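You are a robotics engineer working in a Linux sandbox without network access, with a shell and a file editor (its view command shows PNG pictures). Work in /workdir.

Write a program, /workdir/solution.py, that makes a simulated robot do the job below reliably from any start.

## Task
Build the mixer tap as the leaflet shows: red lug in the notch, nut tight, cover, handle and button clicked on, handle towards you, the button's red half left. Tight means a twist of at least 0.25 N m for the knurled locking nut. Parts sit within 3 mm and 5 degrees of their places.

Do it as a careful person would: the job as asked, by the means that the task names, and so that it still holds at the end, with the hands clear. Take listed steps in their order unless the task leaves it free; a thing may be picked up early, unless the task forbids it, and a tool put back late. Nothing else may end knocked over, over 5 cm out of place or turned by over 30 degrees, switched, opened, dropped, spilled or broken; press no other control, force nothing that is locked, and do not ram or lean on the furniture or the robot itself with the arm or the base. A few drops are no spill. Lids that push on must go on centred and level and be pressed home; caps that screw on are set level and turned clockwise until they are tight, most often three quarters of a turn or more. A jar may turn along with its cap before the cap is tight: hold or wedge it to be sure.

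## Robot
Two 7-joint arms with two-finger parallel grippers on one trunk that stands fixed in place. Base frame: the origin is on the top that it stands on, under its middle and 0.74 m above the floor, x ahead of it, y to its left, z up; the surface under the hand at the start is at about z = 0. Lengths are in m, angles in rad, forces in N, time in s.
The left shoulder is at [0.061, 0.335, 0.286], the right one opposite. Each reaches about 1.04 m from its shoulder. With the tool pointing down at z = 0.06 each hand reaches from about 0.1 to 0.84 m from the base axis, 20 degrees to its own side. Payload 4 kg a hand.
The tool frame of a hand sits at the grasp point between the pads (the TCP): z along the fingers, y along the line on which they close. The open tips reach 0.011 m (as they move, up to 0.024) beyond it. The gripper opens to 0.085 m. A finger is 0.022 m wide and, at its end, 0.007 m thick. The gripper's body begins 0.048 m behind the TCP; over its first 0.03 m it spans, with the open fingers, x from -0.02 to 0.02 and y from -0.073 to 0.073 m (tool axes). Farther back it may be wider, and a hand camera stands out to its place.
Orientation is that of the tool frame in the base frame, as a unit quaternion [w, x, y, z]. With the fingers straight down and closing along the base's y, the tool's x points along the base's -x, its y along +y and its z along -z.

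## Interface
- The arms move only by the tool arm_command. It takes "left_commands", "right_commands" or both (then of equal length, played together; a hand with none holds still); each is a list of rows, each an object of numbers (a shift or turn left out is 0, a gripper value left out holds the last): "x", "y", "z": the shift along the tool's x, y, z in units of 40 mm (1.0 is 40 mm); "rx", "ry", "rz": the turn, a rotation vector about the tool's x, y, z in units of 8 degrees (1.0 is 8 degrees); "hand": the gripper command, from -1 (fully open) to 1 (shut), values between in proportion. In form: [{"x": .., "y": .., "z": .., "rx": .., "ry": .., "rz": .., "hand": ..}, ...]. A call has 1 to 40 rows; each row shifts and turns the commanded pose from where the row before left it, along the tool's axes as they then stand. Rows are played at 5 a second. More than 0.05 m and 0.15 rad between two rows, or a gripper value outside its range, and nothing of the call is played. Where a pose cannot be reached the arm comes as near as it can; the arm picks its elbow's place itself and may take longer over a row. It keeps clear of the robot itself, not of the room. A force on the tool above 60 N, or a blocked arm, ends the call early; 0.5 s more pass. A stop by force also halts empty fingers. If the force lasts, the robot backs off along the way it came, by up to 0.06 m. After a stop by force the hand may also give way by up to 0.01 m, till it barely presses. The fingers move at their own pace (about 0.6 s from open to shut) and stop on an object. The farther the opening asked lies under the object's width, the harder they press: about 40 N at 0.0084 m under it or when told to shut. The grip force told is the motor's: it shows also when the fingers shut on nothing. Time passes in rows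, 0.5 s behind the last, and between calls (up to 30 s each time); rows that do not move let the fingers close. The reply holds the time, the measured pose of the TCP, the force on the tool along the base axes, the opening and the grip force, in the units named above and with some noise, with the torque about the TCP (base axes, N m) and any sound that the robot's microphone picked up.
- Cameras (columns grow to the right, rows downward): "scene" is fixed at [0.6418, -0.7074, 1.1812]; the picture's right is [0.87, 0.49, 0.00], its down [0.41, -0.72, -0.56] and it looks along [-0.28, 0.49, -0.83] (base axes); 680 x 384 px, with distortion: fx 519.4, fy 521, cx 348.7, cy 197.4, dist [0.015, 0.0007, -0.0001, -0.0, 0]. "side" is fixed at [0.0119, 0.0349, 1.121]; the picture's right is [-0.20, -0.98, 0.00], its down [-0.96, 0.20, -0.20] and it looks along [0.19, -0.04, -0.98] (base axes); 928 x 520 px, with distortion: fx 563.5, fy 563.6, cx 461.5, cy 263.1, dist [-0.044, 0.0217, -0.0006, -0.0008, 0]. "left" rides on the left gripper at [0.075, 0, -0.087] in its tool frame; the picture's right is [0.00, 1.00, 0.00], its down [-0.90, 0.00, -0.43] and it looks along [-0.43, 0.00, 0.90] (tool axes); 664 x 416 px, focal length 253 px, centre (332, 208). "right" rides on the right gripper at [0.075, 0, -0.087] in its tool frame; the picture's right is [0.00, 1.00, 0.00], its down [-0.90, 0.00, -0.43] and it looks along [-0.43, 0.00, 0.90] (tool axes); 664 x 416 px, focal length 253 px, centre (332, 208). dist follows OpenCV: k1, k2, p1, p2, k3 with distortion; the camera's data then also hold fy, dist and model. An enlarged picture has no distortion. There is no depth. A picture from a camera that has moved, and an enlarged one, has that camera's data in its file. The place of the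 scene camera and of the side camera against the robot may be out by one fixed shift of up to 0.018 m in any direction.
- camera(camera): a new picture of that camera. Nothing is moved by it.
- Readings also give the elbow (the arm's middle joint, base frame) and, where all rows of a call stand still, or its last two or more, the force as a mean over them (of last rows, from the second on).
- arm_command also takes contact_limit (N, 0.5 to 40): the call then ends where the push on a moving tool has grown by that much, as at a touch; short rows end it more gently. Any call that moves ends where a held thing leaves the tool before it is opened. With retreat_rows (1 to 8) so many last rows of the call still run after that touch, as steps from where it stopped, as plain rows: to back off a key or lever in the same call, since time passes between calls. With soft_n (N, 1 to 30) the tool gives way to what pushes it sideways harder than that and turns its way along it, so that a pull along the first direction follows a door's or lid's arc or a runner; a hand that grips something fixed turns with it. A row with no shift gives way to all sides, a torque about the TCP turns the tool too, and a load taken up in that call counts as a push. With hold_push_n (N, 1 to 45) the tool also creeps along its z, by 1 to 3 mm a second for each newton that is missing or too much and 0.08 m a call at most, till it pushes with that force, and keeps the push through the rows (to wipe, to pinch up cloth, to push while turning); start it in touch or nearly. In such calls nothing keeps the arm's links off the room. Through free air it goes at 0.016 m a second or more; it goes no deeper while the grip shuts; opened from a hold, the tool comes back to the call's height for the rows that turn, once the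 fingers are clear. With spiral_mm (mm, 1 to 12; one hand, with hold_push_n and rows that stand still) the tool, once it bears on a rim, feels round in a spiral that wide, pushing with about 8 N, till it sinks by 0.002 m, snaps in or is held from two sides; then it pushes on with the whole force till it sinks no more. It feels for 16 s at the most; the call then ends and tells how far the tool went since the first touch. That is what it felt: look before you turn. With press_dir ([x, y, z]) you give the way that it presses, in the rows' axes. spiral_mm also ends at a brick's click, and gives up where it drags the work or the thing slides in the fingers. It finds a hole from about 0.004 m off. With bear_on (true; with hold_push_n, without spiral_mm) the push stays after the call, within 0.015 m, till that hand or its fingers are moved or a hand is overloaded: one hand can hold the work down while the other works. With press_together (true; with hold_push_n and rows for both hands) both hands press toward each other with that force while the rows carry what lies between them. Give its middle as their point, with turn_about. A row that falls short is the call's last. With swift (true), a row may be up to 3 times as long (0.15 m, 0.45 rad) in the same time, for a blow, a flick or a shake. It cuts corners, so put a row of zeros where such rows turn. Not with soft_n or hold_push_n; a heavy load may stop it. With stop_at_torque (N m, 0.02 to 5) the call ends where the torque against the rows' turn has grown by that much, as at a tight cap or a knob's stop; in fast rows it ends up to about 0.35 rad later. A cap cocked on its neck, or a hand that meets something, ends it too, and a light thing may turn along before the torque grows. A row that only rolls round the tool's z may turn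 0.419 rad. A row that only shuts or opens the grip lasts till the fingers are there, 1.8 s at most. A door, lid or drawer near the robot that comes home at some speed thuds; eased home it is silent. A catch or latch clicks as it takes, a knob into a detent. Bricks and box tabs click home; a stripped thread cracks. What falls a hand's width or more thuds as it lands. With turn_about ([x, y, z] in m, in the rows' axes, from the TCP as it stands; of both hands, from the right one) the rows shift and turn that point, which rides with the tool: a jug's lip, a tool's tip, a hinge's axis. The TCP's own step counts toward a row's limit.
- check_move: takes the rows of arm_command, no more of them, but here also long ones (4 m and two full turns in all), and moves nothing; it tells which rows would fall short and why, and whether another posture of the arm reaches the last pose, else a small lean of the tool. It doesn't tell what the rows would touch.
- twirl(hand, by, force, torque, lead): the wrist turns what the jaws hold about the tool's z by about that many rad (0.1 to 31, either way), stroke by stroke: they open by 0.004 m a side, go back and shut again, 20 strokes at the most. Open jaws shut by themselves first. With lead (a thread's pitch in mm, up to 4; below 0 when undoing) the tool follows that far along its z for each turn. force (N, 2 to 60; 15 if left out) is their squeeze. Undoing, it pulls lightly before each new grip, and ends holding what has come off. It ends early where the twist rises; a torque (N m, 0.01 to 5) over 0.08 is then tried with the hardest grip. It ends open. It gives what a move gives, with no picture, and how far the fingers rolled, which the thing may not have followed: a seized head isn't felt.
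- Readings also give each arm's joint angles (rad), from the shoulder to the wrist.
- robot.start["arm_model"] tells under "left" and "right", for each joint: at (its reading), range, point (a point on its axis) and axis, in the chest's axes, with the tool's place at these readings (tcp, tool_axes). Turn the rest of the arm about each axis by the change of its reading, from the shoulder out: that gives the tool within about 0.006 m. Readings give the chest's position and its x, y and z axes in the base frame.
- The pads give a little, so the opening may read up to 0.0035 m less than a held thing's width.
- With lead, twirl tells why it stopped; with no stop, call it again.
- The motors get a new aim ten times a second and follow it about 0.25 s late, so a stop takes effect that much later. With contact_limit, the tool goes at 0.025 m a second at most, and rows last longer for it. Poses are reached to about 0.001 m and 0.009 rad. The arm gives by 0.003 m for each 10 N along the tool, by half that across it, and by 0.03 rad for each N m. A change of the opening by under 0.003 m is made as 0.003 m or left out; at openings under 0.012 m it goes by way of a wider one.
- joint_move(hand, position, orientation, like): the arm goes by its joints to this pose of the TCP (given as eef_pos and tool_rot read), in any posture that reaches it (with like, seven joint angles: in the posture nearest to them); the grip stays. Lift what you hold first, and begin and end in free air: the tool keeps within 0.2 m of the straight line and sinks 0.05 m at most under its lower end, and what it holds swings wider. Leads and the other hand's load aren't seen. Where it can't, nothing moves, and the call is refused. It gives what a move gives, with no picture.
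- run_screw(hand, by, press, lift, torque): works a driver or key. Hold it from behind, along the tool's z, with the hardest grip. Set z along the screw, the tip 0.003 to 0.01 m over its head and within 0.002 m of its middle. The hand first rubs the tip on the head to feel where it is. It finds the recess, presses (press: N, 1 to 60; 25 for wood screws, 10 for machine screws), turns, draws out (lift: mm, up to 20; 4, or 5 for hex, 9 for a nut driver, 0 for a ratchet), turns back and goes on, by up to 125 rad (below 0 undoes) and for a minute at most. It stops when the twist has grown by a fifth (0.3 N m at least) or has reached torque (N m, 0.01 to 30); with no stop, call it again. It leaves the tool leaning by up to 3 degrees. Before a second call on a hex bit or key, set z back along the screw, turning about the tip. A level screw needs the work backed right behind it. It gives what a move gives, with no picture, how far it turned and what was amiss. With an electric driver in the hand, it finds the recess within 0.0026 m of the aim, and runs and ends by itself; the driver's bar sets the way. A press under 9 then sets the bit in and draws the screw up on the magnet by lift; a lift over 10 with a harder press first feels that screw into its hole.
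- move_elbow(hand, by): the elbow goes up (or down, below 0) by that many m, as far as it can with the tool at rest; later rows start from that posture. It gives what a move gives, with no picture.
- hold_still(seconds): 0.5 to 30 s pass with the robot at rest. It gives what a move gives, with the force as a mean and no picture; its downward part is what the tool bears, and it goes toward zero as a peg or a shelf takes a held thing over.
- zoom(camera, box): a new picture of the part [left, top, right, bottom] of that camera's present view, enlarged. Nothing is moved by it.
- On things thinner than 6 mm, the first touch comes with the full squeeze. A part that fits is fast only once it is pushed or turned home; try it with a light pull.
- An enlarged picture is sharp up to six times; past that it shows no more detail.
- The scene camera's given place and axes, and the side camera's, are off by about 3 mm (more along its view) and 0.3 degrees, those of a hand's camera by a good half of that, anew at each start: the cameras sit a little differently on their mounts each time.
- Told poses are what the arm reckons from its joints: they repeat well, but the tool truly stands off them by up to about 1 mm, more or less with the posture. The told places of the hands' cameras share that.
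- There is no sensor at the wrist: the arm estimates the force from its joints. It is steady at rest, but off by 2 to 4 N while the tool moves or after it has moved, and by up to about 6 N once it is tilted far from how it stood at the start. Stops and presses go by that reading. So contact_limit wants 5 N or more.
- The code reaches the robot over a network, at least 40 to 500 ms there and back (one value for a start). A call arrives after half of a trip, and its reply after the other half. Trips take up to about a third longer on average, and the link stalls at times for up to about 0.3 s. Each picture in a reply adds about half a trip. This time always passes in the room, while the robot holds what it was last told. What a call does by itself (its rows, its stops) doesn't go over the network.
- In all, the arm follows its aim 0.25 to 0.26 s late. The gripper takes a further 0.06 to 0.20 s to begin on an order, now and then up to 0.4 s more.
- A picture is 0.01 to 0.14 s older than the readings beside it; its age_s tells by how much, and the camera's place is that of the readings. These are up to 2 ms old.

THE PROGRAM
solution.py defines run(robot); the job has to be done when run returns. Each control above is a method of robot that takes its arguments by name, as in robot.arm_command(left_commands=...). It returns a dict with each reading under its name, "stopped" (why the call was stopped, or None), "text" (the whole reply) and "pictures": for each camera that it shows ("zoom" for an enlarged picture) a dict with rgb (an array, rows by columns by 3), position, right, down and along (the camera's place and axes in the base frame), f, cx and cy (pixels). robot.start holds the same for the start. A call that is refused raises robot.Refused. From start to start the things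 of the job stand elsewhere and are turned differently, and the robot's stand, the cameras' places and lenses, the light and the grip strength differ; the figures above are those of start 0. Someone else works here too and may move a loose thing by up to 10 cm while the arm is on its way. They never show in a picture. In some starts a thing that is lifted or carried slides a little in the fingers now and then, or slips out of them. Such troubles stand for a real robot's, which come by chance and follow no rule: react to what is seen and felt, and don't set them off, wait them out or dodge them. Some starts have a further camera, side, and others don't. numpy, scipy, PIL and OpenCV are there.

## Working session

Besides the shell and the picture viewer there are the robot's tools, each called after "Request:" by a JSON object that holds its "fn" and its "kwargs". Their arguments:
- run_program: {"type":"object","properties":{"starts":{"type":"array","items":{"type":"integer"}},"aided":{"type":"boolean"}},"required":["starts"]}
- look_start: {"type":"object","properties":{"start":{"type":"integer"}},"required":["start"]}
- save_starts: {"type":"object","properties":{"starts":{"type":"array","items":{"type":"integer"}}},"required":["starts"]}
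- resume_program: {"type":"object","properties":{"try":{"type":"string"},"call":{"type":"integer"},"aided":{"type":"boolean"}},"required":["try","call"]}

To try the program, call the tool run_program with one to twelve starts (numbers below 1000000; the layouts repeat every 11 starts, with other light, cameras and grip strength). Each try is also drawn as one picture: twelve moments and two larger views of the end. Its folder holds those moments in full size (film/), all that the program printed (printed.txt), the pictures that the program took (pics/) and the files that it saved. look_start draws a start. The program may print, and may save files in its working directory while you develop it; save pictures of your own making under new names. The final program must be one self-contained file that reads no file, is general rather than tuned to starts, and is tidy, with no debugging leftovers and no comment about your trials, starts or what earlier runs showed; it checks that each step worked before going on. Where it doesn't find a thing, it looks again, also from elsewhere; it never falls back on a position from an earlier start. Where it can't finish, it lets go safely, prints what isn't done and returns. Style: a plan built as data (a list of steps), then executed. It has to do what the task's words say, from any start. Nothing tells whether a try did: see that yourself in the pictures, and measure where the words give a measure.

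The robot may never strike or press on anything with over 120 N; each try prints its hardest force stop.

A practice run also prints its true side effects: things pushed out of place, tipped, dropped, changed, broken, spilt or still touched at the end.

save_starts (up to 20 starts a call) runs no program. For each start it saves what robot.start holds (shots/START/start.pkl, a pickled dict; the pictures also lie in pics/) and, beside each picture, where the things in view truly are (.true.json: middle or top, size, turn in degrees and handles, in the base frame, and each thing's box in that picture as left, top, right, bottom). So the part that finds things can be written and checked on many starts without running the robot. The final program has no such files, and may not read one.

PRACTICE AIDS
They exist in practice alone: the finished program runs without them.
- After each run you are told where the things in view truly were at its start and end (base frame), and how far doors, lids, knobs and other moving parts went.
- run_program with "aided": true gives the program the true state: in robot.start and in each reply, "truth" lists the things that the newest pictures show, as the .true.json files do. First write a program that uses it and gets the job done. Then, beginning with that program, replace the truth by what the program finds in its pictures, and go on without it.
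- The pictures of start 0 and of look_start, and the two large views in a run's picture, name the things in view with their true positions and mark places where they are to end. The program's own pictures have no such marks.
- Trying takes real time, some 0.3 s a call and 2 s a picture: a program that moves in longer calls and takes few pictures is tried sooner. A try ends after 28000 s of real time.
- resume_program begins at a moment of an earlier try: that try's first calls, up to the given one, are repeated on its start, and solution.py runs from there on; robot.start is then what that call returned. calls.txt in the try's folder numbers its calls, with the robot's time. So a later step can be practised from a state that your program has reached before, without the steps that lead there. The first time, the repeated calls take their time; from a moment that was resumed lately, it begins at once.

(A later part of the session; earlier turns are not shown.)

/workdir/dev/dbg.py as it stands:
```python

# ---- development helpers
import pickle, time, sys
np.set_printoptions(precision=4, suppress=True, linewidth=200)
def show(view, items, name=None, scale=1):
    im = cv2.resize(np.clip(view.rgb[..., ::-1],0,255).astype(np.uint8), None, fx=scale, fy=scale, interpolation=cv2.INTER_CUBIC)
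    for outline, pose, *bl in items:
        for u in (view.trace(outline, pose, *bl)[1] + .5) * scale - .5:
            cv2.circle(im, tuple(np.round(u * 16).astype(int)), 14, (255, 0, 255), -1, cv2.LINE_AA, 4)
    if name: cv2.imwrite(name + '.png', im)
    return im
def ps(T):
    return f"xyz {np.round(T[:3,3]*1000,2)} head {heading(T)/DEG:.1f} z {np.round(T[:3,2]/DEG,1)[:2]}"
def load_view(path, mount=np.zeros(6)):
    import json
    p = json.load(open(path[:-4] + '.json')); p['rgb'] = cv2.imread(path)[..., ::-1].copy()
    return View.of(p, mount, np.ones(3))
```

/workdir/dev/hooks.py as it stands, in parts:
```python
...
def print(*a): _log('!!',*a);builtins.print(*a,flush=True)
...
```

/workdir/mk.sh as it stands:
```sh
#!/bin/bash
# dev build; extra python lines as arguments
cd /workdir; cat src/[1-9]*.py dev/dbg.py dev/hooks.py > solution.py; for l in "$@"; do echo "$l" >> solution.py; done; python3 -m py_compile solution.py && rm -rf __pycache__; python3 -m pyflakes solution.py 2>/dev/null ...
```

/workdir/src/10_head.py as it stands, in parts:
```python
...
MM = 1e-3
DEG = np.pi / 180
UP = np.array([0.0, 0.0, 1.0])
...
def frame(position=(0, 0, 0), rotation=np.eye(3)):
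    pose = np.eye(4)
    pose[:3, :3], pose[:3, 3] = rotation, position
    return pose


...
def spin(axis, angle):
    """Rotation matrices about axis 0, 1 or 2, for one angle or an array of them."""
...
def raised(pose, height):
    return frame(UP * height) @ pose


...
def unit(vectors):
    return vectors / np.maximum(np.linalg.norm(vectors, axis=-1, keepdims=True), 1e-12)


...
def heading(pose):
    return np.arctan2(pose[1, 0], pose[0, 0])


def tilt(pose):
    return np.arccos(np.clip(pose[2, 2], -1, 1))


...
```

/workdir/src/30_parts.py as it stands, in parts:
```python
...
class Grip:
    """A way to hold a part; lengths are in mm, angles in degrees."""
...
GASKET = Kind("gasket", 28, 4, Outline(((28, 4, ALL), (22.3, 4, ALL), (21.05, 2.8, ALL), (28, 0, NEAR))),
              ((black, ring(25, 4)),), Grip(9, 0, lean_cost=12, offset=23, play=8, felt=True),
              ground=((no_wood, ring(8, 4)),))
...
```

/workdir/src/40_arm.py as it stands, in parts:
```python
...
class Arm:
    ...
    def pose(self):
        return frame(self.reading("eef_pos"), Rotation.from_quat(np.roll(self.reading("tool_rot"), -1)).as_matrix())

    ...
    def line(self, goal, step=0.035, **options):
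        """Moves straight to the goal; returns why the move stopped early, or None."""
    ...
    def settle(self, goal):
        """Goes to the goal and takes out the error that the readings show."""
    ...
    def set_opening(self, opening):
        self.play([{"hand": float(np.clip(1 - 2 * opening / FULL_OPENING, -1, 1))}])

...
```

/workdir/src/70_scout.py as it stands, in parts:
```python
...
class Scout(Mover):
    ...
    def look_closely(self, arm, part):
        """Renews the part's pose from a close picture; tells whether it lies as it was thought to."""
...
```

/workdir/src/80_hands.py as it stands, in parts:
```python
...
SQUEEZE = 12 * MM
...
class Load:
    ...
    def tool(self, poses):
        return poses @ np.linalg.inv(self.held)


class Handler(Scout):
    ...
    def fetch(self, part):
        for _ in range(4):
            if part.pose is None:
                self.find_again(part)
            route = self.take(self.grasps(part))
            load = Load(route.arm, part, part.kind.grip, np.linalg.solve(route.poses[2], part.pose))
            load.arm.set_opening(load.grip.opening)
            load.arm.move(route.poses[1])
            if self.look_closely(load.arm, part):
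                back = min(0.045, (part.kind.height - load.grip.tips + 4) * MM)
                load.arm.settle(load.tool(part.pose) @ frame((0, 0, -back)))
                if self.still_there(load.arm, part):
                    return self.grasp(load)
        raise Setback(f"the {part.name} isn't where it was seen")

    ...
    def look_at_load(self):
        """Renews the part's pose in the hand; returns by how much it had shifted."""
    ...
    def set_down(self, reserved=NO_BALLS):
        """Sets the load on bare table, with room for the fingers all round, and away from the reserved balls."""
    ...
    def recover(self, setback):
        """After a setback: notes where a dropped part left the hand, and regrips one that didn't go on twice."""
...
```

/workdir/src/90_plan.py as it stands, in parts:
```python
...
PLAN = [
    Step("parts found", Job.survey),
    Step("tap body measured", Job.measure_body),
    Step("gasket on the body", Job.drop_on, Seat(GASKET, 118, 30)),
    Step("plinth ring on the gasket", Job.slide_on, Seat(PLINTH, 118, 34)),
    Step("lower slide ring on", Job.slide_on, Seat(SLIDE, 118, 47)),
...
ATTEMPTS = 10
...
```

Request:
{"fn": "run_program", "kwargs": {"starts": [40,44,45,46,49,41], "aided": true}}

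```text
start 40: the program ran to its end; ended at 111 s after 73 calls; force stops 0; side effects: mt gasket on the floor; picture: runs/040_start40/film.png
truly, at the start (base frame, m): base gasket middle [0.404, 0.308, 0.016], turned -118.0 degrees; plinth ring middle [0.132, 0.243, 0.007], turned 76.0 degrees; slide ring middle [0.364, 0.232, 0.016], turned -118.0 degrees; swivel spout middle [-0.072, 0.119, 0.025], turned -33.0 degrees; slide ring middle [0.324, 0.156, 0.016], turned -118.0 degrees; valve cartridge middle [0.446, 0.14, 0.036], turned 169.0 degrees; knurled locking nut middle [0.329, 0.354, 0.008], turned -90.0 degrees; dome cover middle [0.071, -0.191, 0.012], turned -142.0 degrees; tap handle middle [0.238, -0.029, 0.017], turned 165.0 degrees; hot and cold button middle [0.098, -0.09, 0.006], turned 118.0 degrees; mixer tap leaflet middle [0.424, -0.089, 0.133], turned -136.0 degrees; ring rest middle [0.364, 0.232, 0.007], turned -118.0 degrees
truly, at the end (base frame, m): base gasket middle [-0.523, 0.768, -0.712], turned -41.0 degrees; plinth ring middle [0.132, 0.243, 0.007], turned 76.0 degrees; slide ring middle [0.364, 0.232, 0.016], turned -117.0 degrees; swivel spout middle [-0.072, 0.119, 0.025], turned -33.0 degrees; slide ring middle [0.324, 0.156, 0.016], turned -117.0 degrees; valve cartridge middle [0.446, 0.14, 0.036], turned 169.0 degrees; knurled locking nut middle [0.329, 0.354, 0.008], turned -90.0 degrees; dome cover middle [0.071, -0.191, 0.012], turned -142.0 degrees; tap handle middle [0.238, -0.029, 0.017], turned 165.0 degrees; hot and cold button middle [0.098, -0.09, 0.006], turned 118.0 degrees; ring rest middle [0.364, 0.232, 0.007], turned -117.0 degrees; mixer tap leaflet middle [0.424, -0.089, 0.133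], turned -136.0 degrees; prop block middle [-0.069, -0.105, 0.017], turned -135.0 degrees
gasket on the body: the gasket isn't to be seen on the tap
Not done: gasket on the body; plinth ring on the gasket; lower slide ring on; room made for the spout; spout on; upper slide ring on; cartridge in, its red lug in the notch; nut tight; spout towards the robot; dome cover clicked on; handle clicked on, towards the robot; button clicked on, red half left

start 44: the program ran to its end; ended at 77 s after 45 calls; force stops 0; side effects: none; picture: runs/040_start44/film.png
truly, at the start (base frame, m): base gasket middle [0.3, 0.277, 0.016], turned -103.0 degrees; plinth ring middle [0.454, 0.182, 0.007], turned -124.0 degrees; slide ring middle [0.281, 0.193, 0.016], turned -103.0 degrees; swivel spout middle [0.135, -0.094, 0.025], turned 175.0 degrees; slide ring middle [0.262, 0.109, 0.016], turned -103.0 degrees; valve cartridge middle [0.385, -0.094, 0.036], turned 128.0 degrees; knurled locking nut middle [0.179, 0.221, 0.008], turned -7.0 degrees; dome cover middle [0.334, -0.371, 0.012], turned 140.0 degrees; tap handle middle [0.205, -0.274, 0.017], turned 72.0 degrees; hot and cold button middle [0.342, -0.294, 0.006], turned -140.0 degrees; tap carton middle [0.63, 0.37, 0.035], turned -86.0 degrees; mixer tap leaflet middle [0.596, -0.152, 0.133], turned -97.0 degrees; ring rest middle [0.281, 0.193, 0.007], turned -103.0 degrees
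truly, at the end (base frame, m): base gasket middle [0.298, 0.277, 0.016], turned -102.0 degrees; plinth ring middle [0.454, 0.182, 0.007], turned -124.0 degrees; slide ring middle [0.281, 0.194, 0.016], turned -103.0 degrees; swivel spout middle [0.135, -0.094, 0.025], turned 175.0 degrees; slide ring middle [0.262, 0.11, 0.016], turned -103.0 degrees; valve cartridge middle [0.385, -0.094, 0.036], turned 128.0 degrees; knurled locking nut middle [0.179, 0.221, 0.008], turned -7.0 degrees; dome cover middle [0.334, -0.371, 0.012], turned 140.0 degrees; tap handle middle [0.205, -0.274, 0.017], turned 72.0 degrees; hot and cold button middle [0.342, -0.294, 0.006], turned -140.0 degrees; ring rest middle [0.281, 0.194, 0.007], turned -103.0 degrees; tap carton middle [0.63, 0.37, 0.035], turned -86.0 degrees
gasket on the body: the part slipped out of the fingers
Not done: gasket on the body; plinth ring on the gasket; lower slide ring on; room made for the spout; spout on; upper slide ring on; cartridge in, its red lug in the notch; nut tight; spout towards the robot; dome cover clicked on; handle clicked on, towards the robot; button clicked on, red half left

start 45: the program ran to its end; ended at 161 s after 105 calls; force stops 0; side effects: none; picture: runs/040_start45/film.png
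truly, at the start (base frame, m): base gasket middle [0.168, 0.331, 0.016], turned -85.0 degrees; plinth ring middle [0.076, 0.201, 0.007], turned -134.0 degrees; slide ring middle [0.175, 0.245, 0.016], turned -85.0 degrees; swivel spout middle [0.372, -0.063, 0.025], turned -178.0 degrees; slide ring middle [0.183, 0.16, 0.016], turned -85.0 degrees; valve cartridge middle [0.252, 0.268, 0.036], turned -156.0 degrees; knurled locking nut middle [0.305, 0.115, 0.008], turned -144.0 degrees; dome cover middle [0.295, -0.397, 0.012], turned -138.0 degrees; tap handle middle [0.18, -0.289, 0.017], turned 110.0 degrees; hot and cold button middle [0.416, -0.338, 0.006], turned -84.0 degrees; mixer tap leaflet middle [0.543, -0.056, 0.133], turned -98.0 degrees; tap carton middle [0.58, 0.42, 0.035], turned -86.0 degrees; ring rest middle [0.175, 0.245, 0.007], turned -85.0 degrees
truly, at the end (base frame, m): base gasket middle [0.199, -0.054, 0.113], turned -18.0 degrees; plinth ring middle [0.076, 0.201, 0.007], turned -134.0 degrees; slide ring middle [0.173, 0.248, 0.016], turned -85.0 degrees; swivel spout middle [0.372, -0.063, 0.025], turned -178.0 degrees; slide ring middle [0.181, 0.162, 0.016], turned -85.0 degrees; valve cartridge middle [0.252, 0.268, 0.036], turned -156.0 degrees; knurled locking nut middle [0.305, 0.115, 0.008], turned -144.0 degrees; dome cover middle [0.295, -0.397, 0.012], turned -138.0 degrees; tap handle middle [0.18, -0.289, 0.017], turned 110.0 degrees; hot and cold button middle [0.416, -0.338, 0.006], turned -84.0 degrees; mixer tap leaflet middle [0.543, -0.056, 0.133], turned -98.0 degrees; ring rest middle [0.173, 0.248, 0.007], turned -85.0 degrees; prop block middle [0.175, -0.373, 0.017], turned -90.0 degrees
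gasket on the body: the gasket isn't to be seen on the tap
Not done: gasket on the body; plinth ring on the gasket; lower slide ring on; room made for the spout; spout on; upper slide ring on; cartridge in, its red lug in the notch; nut tight; spout towards the robot; dome cover clicked on; handle clicked on, towards the robot; button clicked on, red half left

start 46: the program ran to its end; ended at 94 s after 55 calls; force stops 0; side effects: none; picture: runs/040_start46/film.png
truly, at the start (base frame, m): base gasket middle [0.238, 0.341, 0.016], turned -94.0 degrees; plinth ring middle [0.321, 0.293, 0.007], turned -143.0 degrees; slide ring middle [0.231, 0.255, 0.016], turned -94.0 degrees; swivel spout middle [0.105, -0.189, 0.025], turned -103.0 degrees; slide ring middle [0.225, 0.17, 0.016], turned -94.0 degrees; valve cartridge middle [0.136, -0.012, 0.036], turned -70.0 degrees; knurled locking nut middle [0.013, 0.151, 0.008], turned -5.0 degrees; dome cover middle [0.329, -0.289, 0.012], turned 167.0 degrees; tap handle middle [0.337, -0.177, 0.017], turned 97.0 degrees; hot and cold button middle [0.4, -0.307, 0.006], turned 163.0 degrees; mixer tap leaflet middle [0.518, 0.094, 0.133], turned -85.0 degrees; tap carton middle [0.63, 0.47, 0.035], turned -86.0 degrees; ring rest middle [0.231, 0.255, 0.007], turned -94.0 degrees
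truly, at the end (base frame, m): base gasket middle [0.255, 0.0, 0.032], turned -166.0 degrees; plinth ring middle [0.321, 0.293, 0.007], turned -143.0 degrees; slide ring middle [0.232, 0.255, 0.016], turned -95.0 degrees; swivel spout middle [0.105, -0.189, 0.025], turned -103.0 degrees; slide ring middle [0.225, 0.169, 0.016], turned -95.0 degrees; valve cartridge middle [0.136, -0.012, 0.036], turned -70.0 degrees; knurled locking nut middle [0.013, 0.151, 0.008], turned -5.0 degrees; dome cover middle [0.329, -0.289, 0.012], turned 167.0 degrees; tap handle middle [0.337, -0.177, 0.017], turned 97.0 degrees; hot and cold button middle [0.4, -0.307, 0.006], turned 163.0 degrees; mixer tap leaflet middle [0.518, 0.094, 0.133], turned -85.0 degrees; ring rest middle [0.232, 0.255, 0.007], turned -95.0 degrees; prop block middle [0.225, -0.323, 0.017], turned -90.0 degrees
(np.float64(-0.3740242975222678), np.float64(-0.0)) xyz [254.22   1.78  29.89] head -179.9 z [-0.2 -0.1]
The tap is built.

start 49: the program ran to its end; ended at 81 s after 55 calls; force stops 0; side effects: none; picture: runs/040_start49/film.png
truly, at the start (base frame, m): base gasket middle [0.225, 0.331, 0.016], turned -90.0 degrees; plinth ring middle [0.122, 0.163, 0.007], turned -150.0 degrees; slide ring middle [0.225, 0.245, 0.016], turned -90.0 degrees; swivel spout middle [0.088, -0.219, 0.025], turned -104.0 degrees; slide ring middle [0.225, 0.159, 0.016], turned -90.0 degrees; valve cartridge middle [0.473, 0.393, 0.036], turned 137.0 degrees; knurled locking nut middle [0.322, 0.16, 0.008], turned -77.0 degrees; dome cover middle [0.316, -0.38, 0.012], turned -51.0 degrees; tap handle middle [0.37, -0.1, 0.017], turned -78.0 degrees; hot and cold button middle [0.351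, -0.183, 0.006], turned -51.0 degrees; mixer tap leaflet middle [0.564, 0.075, 0.133], turned -86.0 degrees; tap carton middle [0.63, 0.47, 0.035], turned -86.0 degrees; ring rest middle [0.225, 0.245, 0.007], turned -90.0 degrees
truly, at the end (base frame, m): base gasket middle [0.255, 0.001, 0.032], turned -163.0 degrees; plinth ring middle [0.122, 0.163, 0.007], turned -150.0 degrees; slide ring middle [0.228, 0.246, 0.016], turned -89.0 degrees; swivel spout middle [0.088, -0.219, 0.025], turned -104.0 degrees; slide ring middle [0.23, 0.16, 0.016], turned -89.0 degrees; valve cartridge middle [0.473, 0.393, 0.036], turned 137.0 degrees; knurled locking nut middle [0.322, 0.16, 0.008], turned -77.0 degrees; dome cover middle [0.316, -0.38, 0.012], turned -51.0 degrees; tap handle middle [0.37, -0.1, 0.017], turned -78.0 degrees; hot and cold button middle [0.351, -0.183, 0.006], turned -51.0 degrees; ring rest middle [0.228, 0.246, 0.007], turned -89.0 degrees; mixer tap leaflet middle [0.564, 0.075, 0.133], turned -86.0 degrees; prop block middle [0.225, -0.323, 0.017], turned -90.0 degrees
(np.float64(-0.08035242772576334), np.float64(0.0)) xyz [255.62   0.25  30.1 ] head -180.0 z [-0.2 -0.1]
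The tap is built.

start 41: the program ran to its end; ended at 77 s after 55 calls; force stops 0; side effects: none; picture: runs/040_start41/film.png
truly, at the start (base frame, m): base gasket middle [0.214, 0.234, 0.016], turned -91.0 degrees; plinth ring middle [0.412, 0.079, 0.007], turned 0.0 degrees; slide ring middle [0.213, 0.148, 0.016], turned -91.0 degrees; swivel spout middle [0.082, -0.157, 0.025], turned -178.0 degrees; slide ring middle [0.212, 0.062, 0.016], turned -91.0 degrees; valve cartridge middle [0.294, 0.062, 0.036], turned 72.0 degrees; knurled locking nut middle [0.147, -0.017, 0.008], turned 103.0 degrees; dome cover middle [0.278, -0.322, 0.012], turned -118.0 degrees; tap handle middle [0.344, -0.195, 0.017], turned -155.0 degrees; hot and cold button middle [0.417, -0.357, 0.006], turned -107.0 degrees; mixer tap leaflet middle [0.588, -0.048, 0.133], turned -82.0 degrees; ring rest middle [0.213, 0.148, 0.007], turned -91.0 degrees; tap carton middle [0.63, 0.37, 0.035], turned -86.0 degrees
truly, at the end (base frame, m): base gasket middle [0.255, -0.1, 0.112], turned -74.0 degrees; plinth ring middle [0.412, 0.079, 0.007], turned 0.0 degrees; slide ring middle [0.214, 0.148, 0.016], turned -91.0 degrees; swivel spout middle [0.082, -0.157, 0.025], turned -178.0 degrees; slide ring middle [0.213, 0.062, 0.016], turned -91.0 degrees; valve cartridge middle [0.294, 0.062, 0.036], turned 72.0 degrees; knurled locking nut middle [0.147, -0.017, 0.008], turned 103.0 degrees; dome cover middle [0.278, -0.322, 0.012], turned -118.0 degrees; tap handle middle [0.344, -0.195, 0.017], turned -155.0 degrees; hot and cold button middle [0.417, -0.357, 0.006], turned -107.0 degrees; ring rest middle [0.214, 0.148, 0.007], turned -91.0 degrees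; mixer tap leaflet middle [0.588, -0.048, 0.133], turned -82.0 degrees; prop block middle [0.225, -0.423, 0.017], turned -90.0 degrees; tap carton middle [0.63, 0.37, 0.035], turned -86.0 degrees
(np.float64(80.04085045068585), np.float64(-0.0)) xyz [255.5  -99.61 110.31] head 179.8 z [-5.7 12.8]
The tap is built.
```

```bash
cd /workdir && cat > dev/z2.py <<'E'
RESUME=('runs/040_start41',2);STOP=3;ATTEMPTS=1
def TWEAK(job):
    global SQUEEZE
    part=job.parts[PLAN[2].seat]
    job.fetch(part);job.set_down()
    up=GASKET.grip;ln=Grip(7,0,lean_cost=-12,offset=24.5,play=10,felt=True)
    for rep in range(2):
      for name,grip,sq,op in (('up',up,12,17),('up',up,12,30),('up',up,12,12.5),('up soft',up,2.5,30),('lean',ln,12,17),('lean',ln,12,30)):
        object.__setattr__(GASKET,'grip',grip);SQUEEZE=sq*MM
        try:
            job.fetch(part);load=job.load;arm=load.arm;job.look_at_load()
            arm.settle(load.tool(frame(load.pose[:3,3]*[1,1,0]+[0,0,0.004],spin(2,heading(load.pose)))))
            job.look_at_load();before=load.pose;w=arm.opening;out=unit((arm.pose[:3,3]+arm.pose[:3,2]*0.0245-before[:3,3])*[1,1,0])
            job.load=None;arm.loaded=False;arm.set_opening(op*MM);part.pose=frame(before[:3,3]*[1,1,0],spin(2,heading(before)));part.kind=GASKET
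            arm.line(raised(arm.aim,0.03));job.look_closely(arm,part);d=(part.pose-before)[:3,3]/MM
            print(name,op,'w %.1f tips %.1f out %.1f side %.1f'%(w/MM,load.tips if 0 else (arm.pose[2,3]*0+0),d@out,d@np.cross(UP,out)),'tilt %.1f'%(tilt(before)/DEG))
        except Setback as e:
            print(name,op,e);job.recover(e)
    raise SystemExit
E
./mk.sh "$(cat dev/z2.py)"; grep "=== 2" runs/040_start41/log.txt
```

```text
=== 2 gasket on the body (call 29, t 38, real 19)
```

Request:
{"fn": "resume_program", "kwargs": {"try": "040_start41", "call": 28, "aided": true}}

```text
start 41: the program ran to its end; ended at 217 s after 146 calls; force stops 0; side effects: none; picture: runs/041_start41/film.png
truly, at the start (base frame, m): base gasket middle [0.214, 0.234, 0.016], turned -91.0 degrees; plinth ring middle [0.412, 0.079, 0.007], turned 0.0 degrees; slide ring middle [0.213, 0.148, 0.016], turned -91.0 degrees; swivel spout middle [0.082, -0.157, 0.025], turned -178.0 degrees; slide ring middle [0.212, 0.062, 0.016], turned -91.0 degrees; valve cartridge middle [0.294, 0.062, 0.036], turned 72.0 degrees; knurled locking nut middle [0.147, -0.017, 0.008], turned 103.0 degrees; dome cover middle [0.278, -0.322, 0.012], turned -118.0 degrees; tap handle middle [0.344, -0.195, 0.017], turned -155.0 degrees; hot and cold button middle [0.417, -0.357, 0.006], turned -107.0 degrees; mixer tap leaflet middle [0.588, -0.048, 0.133], turned -82.0 degrees; ring rest middle [0.213, 0.148, 0.007], turned -91.0 degrees; tap carton middle [0.63, 0.37, 0.035], turned -86.0 degrees
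truly, at the end (base frame, m): base gasket middle [0.245, 0.301, 0.002], turned 115.0 degrees; plinth ring middle [0.412, 0.079, 0.007], turned 0.0 degrees; slide ring middle [0.205, 0.156, 0.016], turned -89.0 degrees; swivel spout middle [0.082, -0.157, 0.025], turned -178.0 degrees; slide ring middle [0.206, 0.07, 0.016], turned -89.0 degrees; valve cartridge middle [0.294, 0.062, 0.036], turned 72.0 degrees; knurled locking nut middle [0.147, -0.017, 0.008], turned 103.0 degrees; dome cover middle [0.278, -0.322, 0.012], turned -118.0 degrees; tap handle middle [0.344, -0.195, 0.017], turned -155.0 degrees; hot and cold button middle [0.417, -0.357, 0.006], turned -107.0 degrees; ring rest middle [0.205, 0.156, 0.007], turned -89.0 degrees; tap carton middle [0.63, 0.37, 0.035], turned -86.0 degrees
up 17 the fingers met something on their way to the gasket
up 30 w 9.1 tips 0.0 out -1.0 side -0.2 tilt 0.8
up 12.5 the fingers met something on their way to the gasket
up soft 30 the fingers met something on their way to the gasket
lean 17 the arm fell short
lean 30 the arm fell short
up 17 the arm fell short
up 30 the arm fell short
up 12.5 the arm fell short
up soft 30 the arm fell short
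lean 17 the arm fell short
lean 30 the fingers met something on their way to the gasket
```

```bash
cd /workdir && cut -c1-170 runs/041_start41/log.txt | sed 's/stopped in row/st/' | sed -n 8,62p
```

```text
    f002_lying_gasket q 0.85 xyz [214.33 234.57  14.09] head 88.9 z [-0.  0.] | d [-1.4  1.6  0.2] 0.0deg
   #9 t55 r arm_c4  p[234.3 245.7  46.7] F[-0.6  0.8 -1.2] w17.1 
    f003_still_gasket q 0.72 d [ 0.  -0.1  0.1]
   #11 t57 r arm_c6 {'contact_limit': 6} p[234.6 246.   39. ] F[-0.8  1.3  0.7] w17.1 st 6 (right hand): TOUCH
   #12 t58 r arm_c1 [1.0] p[234.5 246.1  39.3] F[-0.9  1.2  0.8] w8.8 
   #13 t60 r arm_c5  p[234.9 245.3  73.7] F[ 0.1 -0.1 -2. ] w8.8 
   #14 t62 r arm_c9  p[234.4 244.7 289.6] F[-0.6 -0.4 -1.7] w8.8 
   #15 t68 l joint0  p[145.1 477.2 370. ] F[1.4 1.6 1.2] w85.1 
   #17 t76 r joint0  p[233.4 273.7 289.9] F[-1.2  0.9 -1.8] w8.8 
  take right cost 0.57 yaw -30 lean 0 swivel -0.00
   #19 t79 r arm_c10  p[234.2 273.4  44.6] F[ 0.4 -0.1 -2. ] w8.8 
   #20 t81 r arm_c13 {'contact_limit': 6} p[234.3 273.9  39. ] F[-0.9  0.3 -2.4] w8.8 st 7 (right hand): TOUCH
   #21 t82 r arm_c1 [0.6] p[233.5 273.2  39. ] F[-1.3  0.3 -2.9] w16.8 
   #22 t83 r arm_c2  p[233.9 273.2  79.3] F[-0.8  1.  -0.9] w16.8 
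   #23 t86 r arm_c9  p[233.8 272.8 289.9] F[ 0.2 -0.7 -1.3] w16.8 
   #25 t88 r joint0  p[245.4 270.7 290.4] F[-1.5  1.7 -1.8] w16.8 
  take right cost 0.45 yaw 0 lean 0 swivel -0.00
   #27 t89 r arm_c1 [0.6] p[245.2 270.7 290.6] F[-1.4  1.8 -1.7] w16.8 
   #28 t91 r arm_c6  p[244.6 270.8  94.5] F[-1.5 -0.5 -0.5] w16.8 
    f004_lying_gasket q 0.65 xyz [244.37 292.49  -0.13] head -60.0 z [0. 0.] | d [-0.4 -1.3 -0.1] 0.0deg
    f005_lying_gasket q 0.00 xyz [249.42 292.07  13.81] head 171.0 z [-0. -0.] | d [ 4.7 -1.7 -0.2] 129.0deg
   #30 t92 r arm_c4  p[243.8 269.3  32.3] F[ 0.3 -0.9 -1.9] w16.8 
    f006_still_gasket q 0.60 d [-0.5  0.3 -0.2]
   #32 t94 r arm_c6 {'contact_limit': 6} p[244.2 269.8  29.8] F[ 1.  -0.9 -1.4] w16.8 st 5 (right hand): TOUCH
!! up 17 the fingers met something on their way to the gasket
   #33 t97 r arm_c11  p[243.4 269.2 290.2] F[ 1.2  1.2 -1.4] w16.8 
   #35 t99 r joint0  p[250.2 270.2 289.9] F[-1.1  2.6 -0.3] w16.8 
  take right cost 0.45 yaw 15 lean 0 swivel -0.00
   #37 t100 r arm_c1 [0.6] p[249.9 270.2 290. ] F[-1.1  2.5 -0.4] w16.8 
   #38 t102 r arm_c6  p[249.6 269.9  94.7] F[-1.   0.7 -1. ] w16.8 
    f007_lying_gasket q 0.63 xyz [244.45 292.94  -0.17] head -60.0 z [0. 0.] | d [ 0.1  0.4 -0. ] 0.0deg
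    f008_lying_gasket q 0.00 xyz [249.16 293.69  13.65] head -174.0 z [-0. -0.] | d [ 4.8  1.2 -0.2] 114.0deg
   #40 t104 r arm_c4  p[250.3 270.7  32. ] F[-0.5  0.7 -1.1] w16.8 
    f009_still_gasket q 0.60 d [-0.2 -0.1  0. ]
   #42 t106 r arm_c6 {'contact_limit': 6} p[250.1 270.3  25.1] F[0.2 1.  0.2] w16.8 st 6 (right hand): TOUCH
   #43 t107 r arm_c1 [1.0] p[250.1 270.4  25.1] F[ 0.2  1.6 -0.4] w9.1 
   #44 t109 r arm_c5  p[250.2 270.6  60.5] F[ 1.4  1.1 -0.8] w9.1 
    f010_gripped_gasket q 0.69 xyz [243.9  293.13  38.78] head -60.0 z [4.5 1.4] | d [-0.6 -0.   3.6] 4.7deg
   #46 t110 r arm_c2  p[249.  270.8  25.9] F[-0.4 -0.6 -1.5] w9.1 
   #47 t111 r arm_c1  p[248.4 270.   26. ] F[-0.2 -0.5 -2.4] w9.1 
    f011_gripped_gasket q 0.72 xyz [244.17 292.38   4.3 ] head -59.8 z [-0.5  0.6] | d [ 0.4 -0.5  0.1] 0.3deg
   #49 t113 r arm_c1 [0.29] p[248.4 270.   25.6] F[-0.3  0.  -2.8] w29.7 
   #50 t114 r arm_c1  p[248.2 269.8  55.7] F[-1.6  0.3 -2.6] w29.7 
    f012_lying_gasket q 0.56 xyz [243.7  293.27  -0.02] head -59.8 z [0. 0.] | d [-0.5  0.9 -0. ] 0.0deg
    f013_lying_gasket q 0.00 xyz [248.8  294.04  13.71] head -173.8 z [-0. -0.] | d [ 4.6  1.7 -0.3] 114.0deg
!! up 30 w 9.1 tips 0.0 out -1.0 side -0.2 tilt 0.8
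   #52 t117 r arm_c10  p[248.  271.3 290.6] F[ 0.1  0.8 -1.7] w29.7 
   #54 t119 r joint0  p[243.8 270.5 289.8] F[-1.   1.6 -0.1] w29.7 
  take right cost 0.46 yaw 0 lean 0 swivel -0.00
   #56 t120 r arm_c1 [0.6] p[243.8 270.4 289.6] F[-0.9  1.5  0. ] w16.8 
   #57 t122 r arm_c6  p[243.5 270.5  94.6] F[-0.4  0.8 -0.7] w16.8 
    f014_lying_gasket q 0.65 xyz [243.61 293.49  -0.09] head -59.8 z [0. 0.] | d [-0.1  0.2 -0.1] 0.0deg
    f015_lying_gasket q 0.00 xyz [248.39 293.04  13.7 ] head 171.2 z [-0. -0.] | d [ 4.7 -0.2 -0.3] 129.0deg
   #59 t124 r arm_c4  p[244.2 270.8  32. ] F[ 0.3  0.  -1.3] w16.8 
    f016_still_gasket q 0.63 d [-0.   0.1  0.5]
```

```bash
cd /workdir && cut -c1-190 runs/041_start41/log.txt | sed 's/stopped in row/st/' | grep -B7 -m2 "fell short" | head -24
```

```text
   #74 t141 r joint0  p[249.2 253.8 289.9] F[ 1.3 -0.1 -0.6] w16.8 
  take right cost -4.71 yaw -45 lean 24 swivel -0.00
   #76 t142 r arm_c1 [0.6] p[249.  254.  290.3] F[ 1.3 -0.3 -0.6] w16.8 
   #77 t144 r arm_c6  p[249.1 253.9  90.9] F[-0.7  0.1 -0.7] w16.8 
    f020_lying_gasket q 0.45 xyz [244.18 297.18   0.24] head -59.8 z [0. 0.] | d [0.5 3.4 0.4] 0.0deg
    f021_lying_gasket q 0.00 xyz [250.59 286.41  13.76] head 93.2 z [-0.  0.] | d [ 6.9 -7.4 -0.1] 153.0deg
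   #79 t146 r arm_c4  p[233.3 277.7  41.4] F[ 0.8 -1.5  7.6] w16.8 
!! lean 17 the arm fell short
--
   #83 t151 r joint0  p[249.9 257.2 290.2] F[-0.2  0.8 -0.4] w16.8 
  take right cost -4.72 yaw -45 lean 24 swivel -0.00
   #85 t152 r arm_c1 [0.6] p[249.7 257.4 290. ] F[-0.3  0.9 -0.5] w16.8 
   #86 t154 r arm_c6  p[249.7 257.4  91.6] F[-0.6  0.1 -0.4] w16.8 
    f022_lying_gasket q 0.44 xyz [244.37 301.02   0.59] head -59.8 z [ 0. -0.] | d [0.2 3.8 0.3] 0.0deg
    f023_lying_gasket q 0.00 xyz [252.28 290.34  14.05] head 93.2 z [-0.  0.] | d [ 8.1 -6.8 -0.2] 153.0deg
   #88 t155 r arm_c4  p[233.3 281.   41.6] F[-0.6  0.8  7.6] w16.8 
!! lean 30 the arm fell short
```

```bash
cd /workdir && python3 - <<'E'
s=open('dev/z2.py').read()
s=s.replace("job.fetch(part);job.set_down()","job.fetch(part);job.set_down(np.array([[0.213,y,0,0.08] for y in np.arange(0,0.4,0.03)]))")
open('dev/z2.py','w').write(s)
E
./mk.sh "$(cat dev/z2.py)"
```

```text
(no output)
```

Request:
{"fn": "resume_program", "kwargs": {"try": "040_start41", "call": 28, "aided": true}}

```text
start 41: the program ran to its end; ended at 311 s after 244 calls; force stops 0; side effects: none; picture: runs/042_start41/film.png
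truly, at the start (base frame, m): base gasket middle [0.214, 0.234, 0.016], turned -91.0 degrees; plinth ring middle [0.412, 0.079, 0.007], turned 0.0 degrees; slide ring middle [0.213, 0.148, 0.016], turned -91.0 degrees; swivel spout middle [0.082, -0.157, 0.025], turned -178.0 degrees; slide ring middle [0.212, 0.062, 0.016], turned -91.0 degrees; valve cartridge middle [0.294, 0.062, 0.036], turned 72.0 degrees; knurled locking nut middle [0.147, -0.017, 0.008], turned 103.0 degrees; dome cover middle [0.278, -0.322, 0.012], turned -118.0 degrees; tap handle middle [0.344, -0.195, 0.017], turned -155.0 degrees; hot and cold button middle [0.417, -0.357, 0.006], turned -107.0 degrees; mixer tap leaflet middle [0.588, -0.048, 0.133], turned -82.0 degrees; ring rest middle [0.213, 0.148, 0.007], turned -91.0 degrees; tap carton middle [0.63, 0.37, 0.035], turned -86.0 degrees
truly, at the end (base frame, m): base gasket middle [0.384, 0.26, 0.002], turned 90.0 degrees; plinth ring middle [0.412, 0.079, 0.007], turned 0.0 degrees; slide ring middle [0.215, 0.148, 0.016], turned -90.0 degrees; swivel spout middle [0.082, -0.157, 0.025], turned -178.0 degrees; slide ring middle [0.215, 0.062, 0.016], turned -90.0 degrees; valve cartridge middle [0.294, 0.062, 0.036], turned 72.0 degrees; knurled locking nut middle [0.147, -0.017, 0.008], turned 103.0 degrees; dome cover middle [0.278, -0.322, 0.012], turned -118.0 degrees; tap handle middle [0.344, -0.195, 0.017], turned -155.0 degrees; hot and cold button middle [0.417, -0.357, 0.006], turned -107.0 degrees; ring rest middle [0.215, 0.147, 0.007], turned -90.0 degrees; tap carton middle [0.63, 0.37, 0.035], turned -86.0 degrees; mixer tap leaflet middle [0.588, -0.048, 0.133], turned -82.0 degrees
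up 17 w 9.1 tips 0.0 out 1.4 side 1.1 tilt 0.4
up 30 w 9.1 tips 0.0 out 0.7 side 0.4 tilt 0.7
up 12.5 w 9.1 tips 0.0 out 0.6 side 0.5 tilt 0.3
up soft 30 w 9.1 tips 0.0 out 0.4 side 0.1 tilt 0.3
lean 17 w 5.6 tips 0.0 out 0.2 side -0.2 tilt 0.1
lean 30 w 5.9 tips 0.0 out -0.0 side 0.4 tilt 0.2
up 17 w 8.8 tips 0.0 out 0.5 side 0.1 tilt 0.2
up 30 w 8.8 tips 0.0 out -9.7 side 0.4 tilt 0.2
up 12.5 w 8.8 tips 0.0 out 0.4 side 0.0 tilt 0.1
up soft 30 w 8.8 tips 0.0 out 0.4 side 0.2 tilt 0.1
lean 17 w 5.9 tips 0.0 out 0.3 side 0.5 tilt 0.5
lean 30 w 5.9 tips 0.0 out -0.1 side -0.0 tilt 0.5
```

```bash
cd /workdir && python3 - <<'E'
s=open('dev/z2.py').read()
s=s.replace("for rep in range(2):","for rep in range(9):")
a=s.index("(('up',up,12,17)");b=s.index(":\n",a)
s=s[:a]+"(('up',up,12,24),('lean',ln,12,24),('lean',ln,12,24))"+s[b:]
s=s.replace("print(name,op,'w %.1f tips %.1f out %.1f side %.1f'%(w/MM,load.tips if 0 else (arm.pose[2,3]*0+0),d@out,d@np.cross(UP,out)),'tilt %.1f'%(tilt(before)/DEG))","RES.setdefault(name,[]).append(round(float(d@out),1))").replace("    raise SystemExit","    print(RES);raise SystemExit")
open('dev/z2.py','w').write("RES={}\n"+s)
E
./mk.sh "$(cat dev/z2.py)"
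```

```text
(no output)
```

Request:
{"fn": "resume_program", "kwargs": {"try": "040_start41", "call": 28, "aided": true}}

```text
start 41: the program crashed; ended at 61 s after 14 calls; force stops 0; side effects: none; picture: runs/043_start41/film.png
truly, at the start (base frame, m): base gasket middle [0.214, 0.234, 0.016], turned -91.0 degrees; plinth ring middle [0.412, 0.079, 0.007], turned 0.0 degrees; slide ring middle [0.213, 0.148, 0.016], turned -91.0 degrees; swivel spout middle [0.082, -0.157, 0.025], turned -178.0 degrees; slide ring middle [0.212, 0.062, 0.016], turned -91.0 degrees; valve cartridge middle [0.294, 0.062, 0.036], turned 72.0 degrees; knurled locking nut middle [0.147, -0.017, 0.008], turned 103.0 degrees; dome cover middle [0.278, -0.322, 0.012], turned -118.0 degrees; tap handle middle [0.344, -0.195, 0.017], turned -155.0 degrees; hot and cold button middle [0.417, -0.357, 0.006], turned -107.0 degrees; mixer tap leaflet middle [0.588, -0.048, 0.133], turned -82.0 degrees; ring rest middle [0.213, 0.148, 0.007], turned -91.0 degrees; tap carton middle [0.63, 0.37, 0.035], turned -86.0 degrees
truly, at the end (base frame, m): base gasket middle [0.215, 0.233, 0.016], turned -90.0 degrees; plinth ring middle [0.412, 0.079, 0.007], turned 0.0 degrees; slide ring middle [0.213, 0.149, 0.016], turned -91.0 degrees; swivel spout middle [0.082, -0.157, 0.025], turned -178.0 degrees; slide ring middle [0.212, 0.063, 0.016], turned -91.0 degrees; valve cartridge middle [0.294, 0.062, 0.036], turned 72.0 degrees; knurled locking nut middle [0.147, -0.017, 0.008], turned 103.0 degrees; dome cover middle [0.278, -0.322, 0.012], turned -118.0 degrees; tap handle middle [0.344, -0.195, 0.017], turned -155.0 degrees; hot and cold button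 middle [0.417, -0.357, 0.006], turned -107.0 degrees; ring rest middle [0.213, 0.149, 0.007], turned -91.0 degrees; tap carton middle [0.63, 0.37, 0.035], turned -86.0 degrees
Traceback (most recent call last):
  File "solution.py", line 1734, in run
    _run(_Rb(robot))
    ~~~~^^^^^^^^^^^^
  File "solution.py", line 1625, in run
    if not achieve(job, step):
           ~~~~~~~^^^^^^^^^^^
  File "solution.py", line 1724, in achieve
    if RESUME and i==RESUME[1]: TWEAK(job)
                                ~~~~~^^^^^
  File "solution.py", line 1747, in TWEAK
    job.fetch(part);job.set_down(np.array([[0.213,y,0,0.08] for y in np.arange(0,0.4,0.03)]))
                    ~~~~~~~~~~~~^^^^^^^^^^^^^^^^^^^^^^^^^^^^^^^^^^^^^^^^^^^^^^^^^^^^^^^^^^^^^
  File "solution.py", line 1384, in set_down
    route = self.take(routes(arm, np.stack([arm.overhead(tools, CARRY_HEIGHT), tools], axis=1),
  File "solution.py", line 1695, in g
    r=f(self,*a,**k)
  File "solution.py", line 1038, in take
    if self.go(route):
       ~~~~~~~^^^^^^^
  File "solution.py", line 1029, in go
    self.rise(arm)
    ~~~~~~~~~^^^^^
  File "solution.py", line 1008, in rise
    arm.line(arm.overhead(arm.aim, height), step=0.025)
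    ~~~~~~~~^^^^^^^^^^^^^^^^^^^^^^^^^^^^^^^^^^^^^^^^^^^
  File "solution.py", line 792, in line
    stopped = self.play(self.rows(self.aim, goal, step), **options)["stopped"]
              ~~~~~~~~~^^^^^^^^^^^^^^^^^^^^^^^^^^^^^^^^^^^^^^^^^^^^
  File "solution.py", line 787, in play
    return self.call("arm_command", **{f"{self.name}_commands": rows}, **options)
           ~~~~~~~~~^^^^^^^^^^^^^^^^^^^^^^^^^^^^^^^^^^^^^^^^^^^^^^^^^^^^^^^^^^^^^
  File "solution.py", line 772, in call
    raise Dropped("the part slipped out of the fingers")
<run_path>.Dropped: the part slipped out of the fingers
```

```bash
cd /workdir && grep "^   #" runs/043_start41/log.txt | tail -4 | cut -c1-150; python3 - <<'E'
s=open('dev/z2.py').read()
a=s.index("    job.fetch(part);job.set_down(");b=s.index("\n",a)
s=s[:a]+"    for _ in range(4):\n      try:\n    "+s[a:b]+";break\n      except Setback as e: print(e);job.recover(e)"+s[b:]
open('dev/z2.py','w').write(s)
E
./mk.sh "$(cat dev/z2.py)"
```

```text
   #11 t57 r arm_c6 {'contact_limit': 6} p[234.2 245.4  39. ] F[-1.5 -0.5  0.8] w17.1 stopped in row 6 (right hand): TOUCH
   #12 t58 r arm_c1 [1.0] p[234.2 245.4  39.1] F[-1.4 -0.1  0.1] w9.1 
   #13 t60 r arm_c5  p[234.3 245.   74. ] F[-0.2  0.4 -2.1] w9.1 
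   #14 t60 r arm_c9  p[234.1 246.2 135.7] F[0.2 0.4 0. ] w0.0 stopped in row 3 (right hand): the held thing left the tool; the commanded pose is now t
```

Request:
{"fn": "resume_program", "kwargs": {"try": "040_start41", "call": 28, "aided": true}}

```text
start 41: the program ran to its end; ended at 621 s after 531 calls; force stops 0; side effects: none; picture: runs/044_start41/film.png
truly, at the start (base frame, m): base gasket middle [0.214, 0.234, 0.016], turned -91.0 degrees; plinth ring middle [0.412, 0.079, 0.007], turned 0.0 degrees; slide ring middle [0.213, 0.148, 0.016], turned -91.0 degrees; swivel spout middle [0.082, -0.157, 0.025], turned -178.0 degrees; slide ring middle [0.212, 0.062, 0.016], turned -91.0 degrees; valve cartridge middle [0.294, 0.062, 0.036], turned 72.0 degrees; knurled locking nut middle [0.147, -0.017, 0.008], turned 103.0 degrees; dome cover middle [0.278, -0.322, 0.012], turned -118.0 degrees; tap handle middle [0.344, -0.195, 0.017], turned -155.0 degrees; hot and cold button middle [0.417, -0.357, 0.006], turned -107.0 degrees; mixer tap leaflet middle [0.588, -0.048, 0.133], turned -82.0 degrees; ring rest middle [0.213, 0.148, 0.007], turned -91.0 degrees; tap carton middle [0.63, 0.37, 0.035], turned -86.0 degrees
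truly, at the end (base frame, m): base gasket middle [0.353, 0.259, 0.002], turned 117.0 degrees; plinth ring middle [0.412, 0.079, 0.007], turned 0.0 degrees; slide ring middle [0.213, 0.148, 0.016], turned -91.0 degrees; swivel spout middle [0.082, -0.157, 0.025], turned -178.0 degrees; slide ring middle [0.212, 0.062, 0.016], turned -91.0 degrees; valve cartridge middle [0.294, 0.062, 0.036], turned 72.0 degrees; knurled locking nut middle [0.147, -0.017, 0.008], turned 103.0 degrees; dome cover middle [0.278, -0.322, 0.012], turned -118.0 degrees; tap handle middle [0.344, -0.195, 0.017], turned -155.0 degrees; hot and cold button middle [0.417, -0.357, 0.006], turned -107.0 degrees; ring rest middle [0.213, 0.148, 0.007], turned -91.0 degrees; tap carton middle [0.63, 0.37, 0.035], turned -86.0 degrees; mixer tap leaflet middle [0.588, -0.048, 0.133], turned -82.0 degrees
{'up': [0.7, 0.4, -7.0, 0.3, -7.0, -3.6, 0.9, 0.8, -4.6], 'lean': [0.6, 0.1, 0.1, 0.2, 0.5, 0.3, 0.1, 0.3, 0.1, 0.3, -0.2, -0.2, 0.5, 0.2, 0.2, 0.2, 0.4, 0.4]}
```

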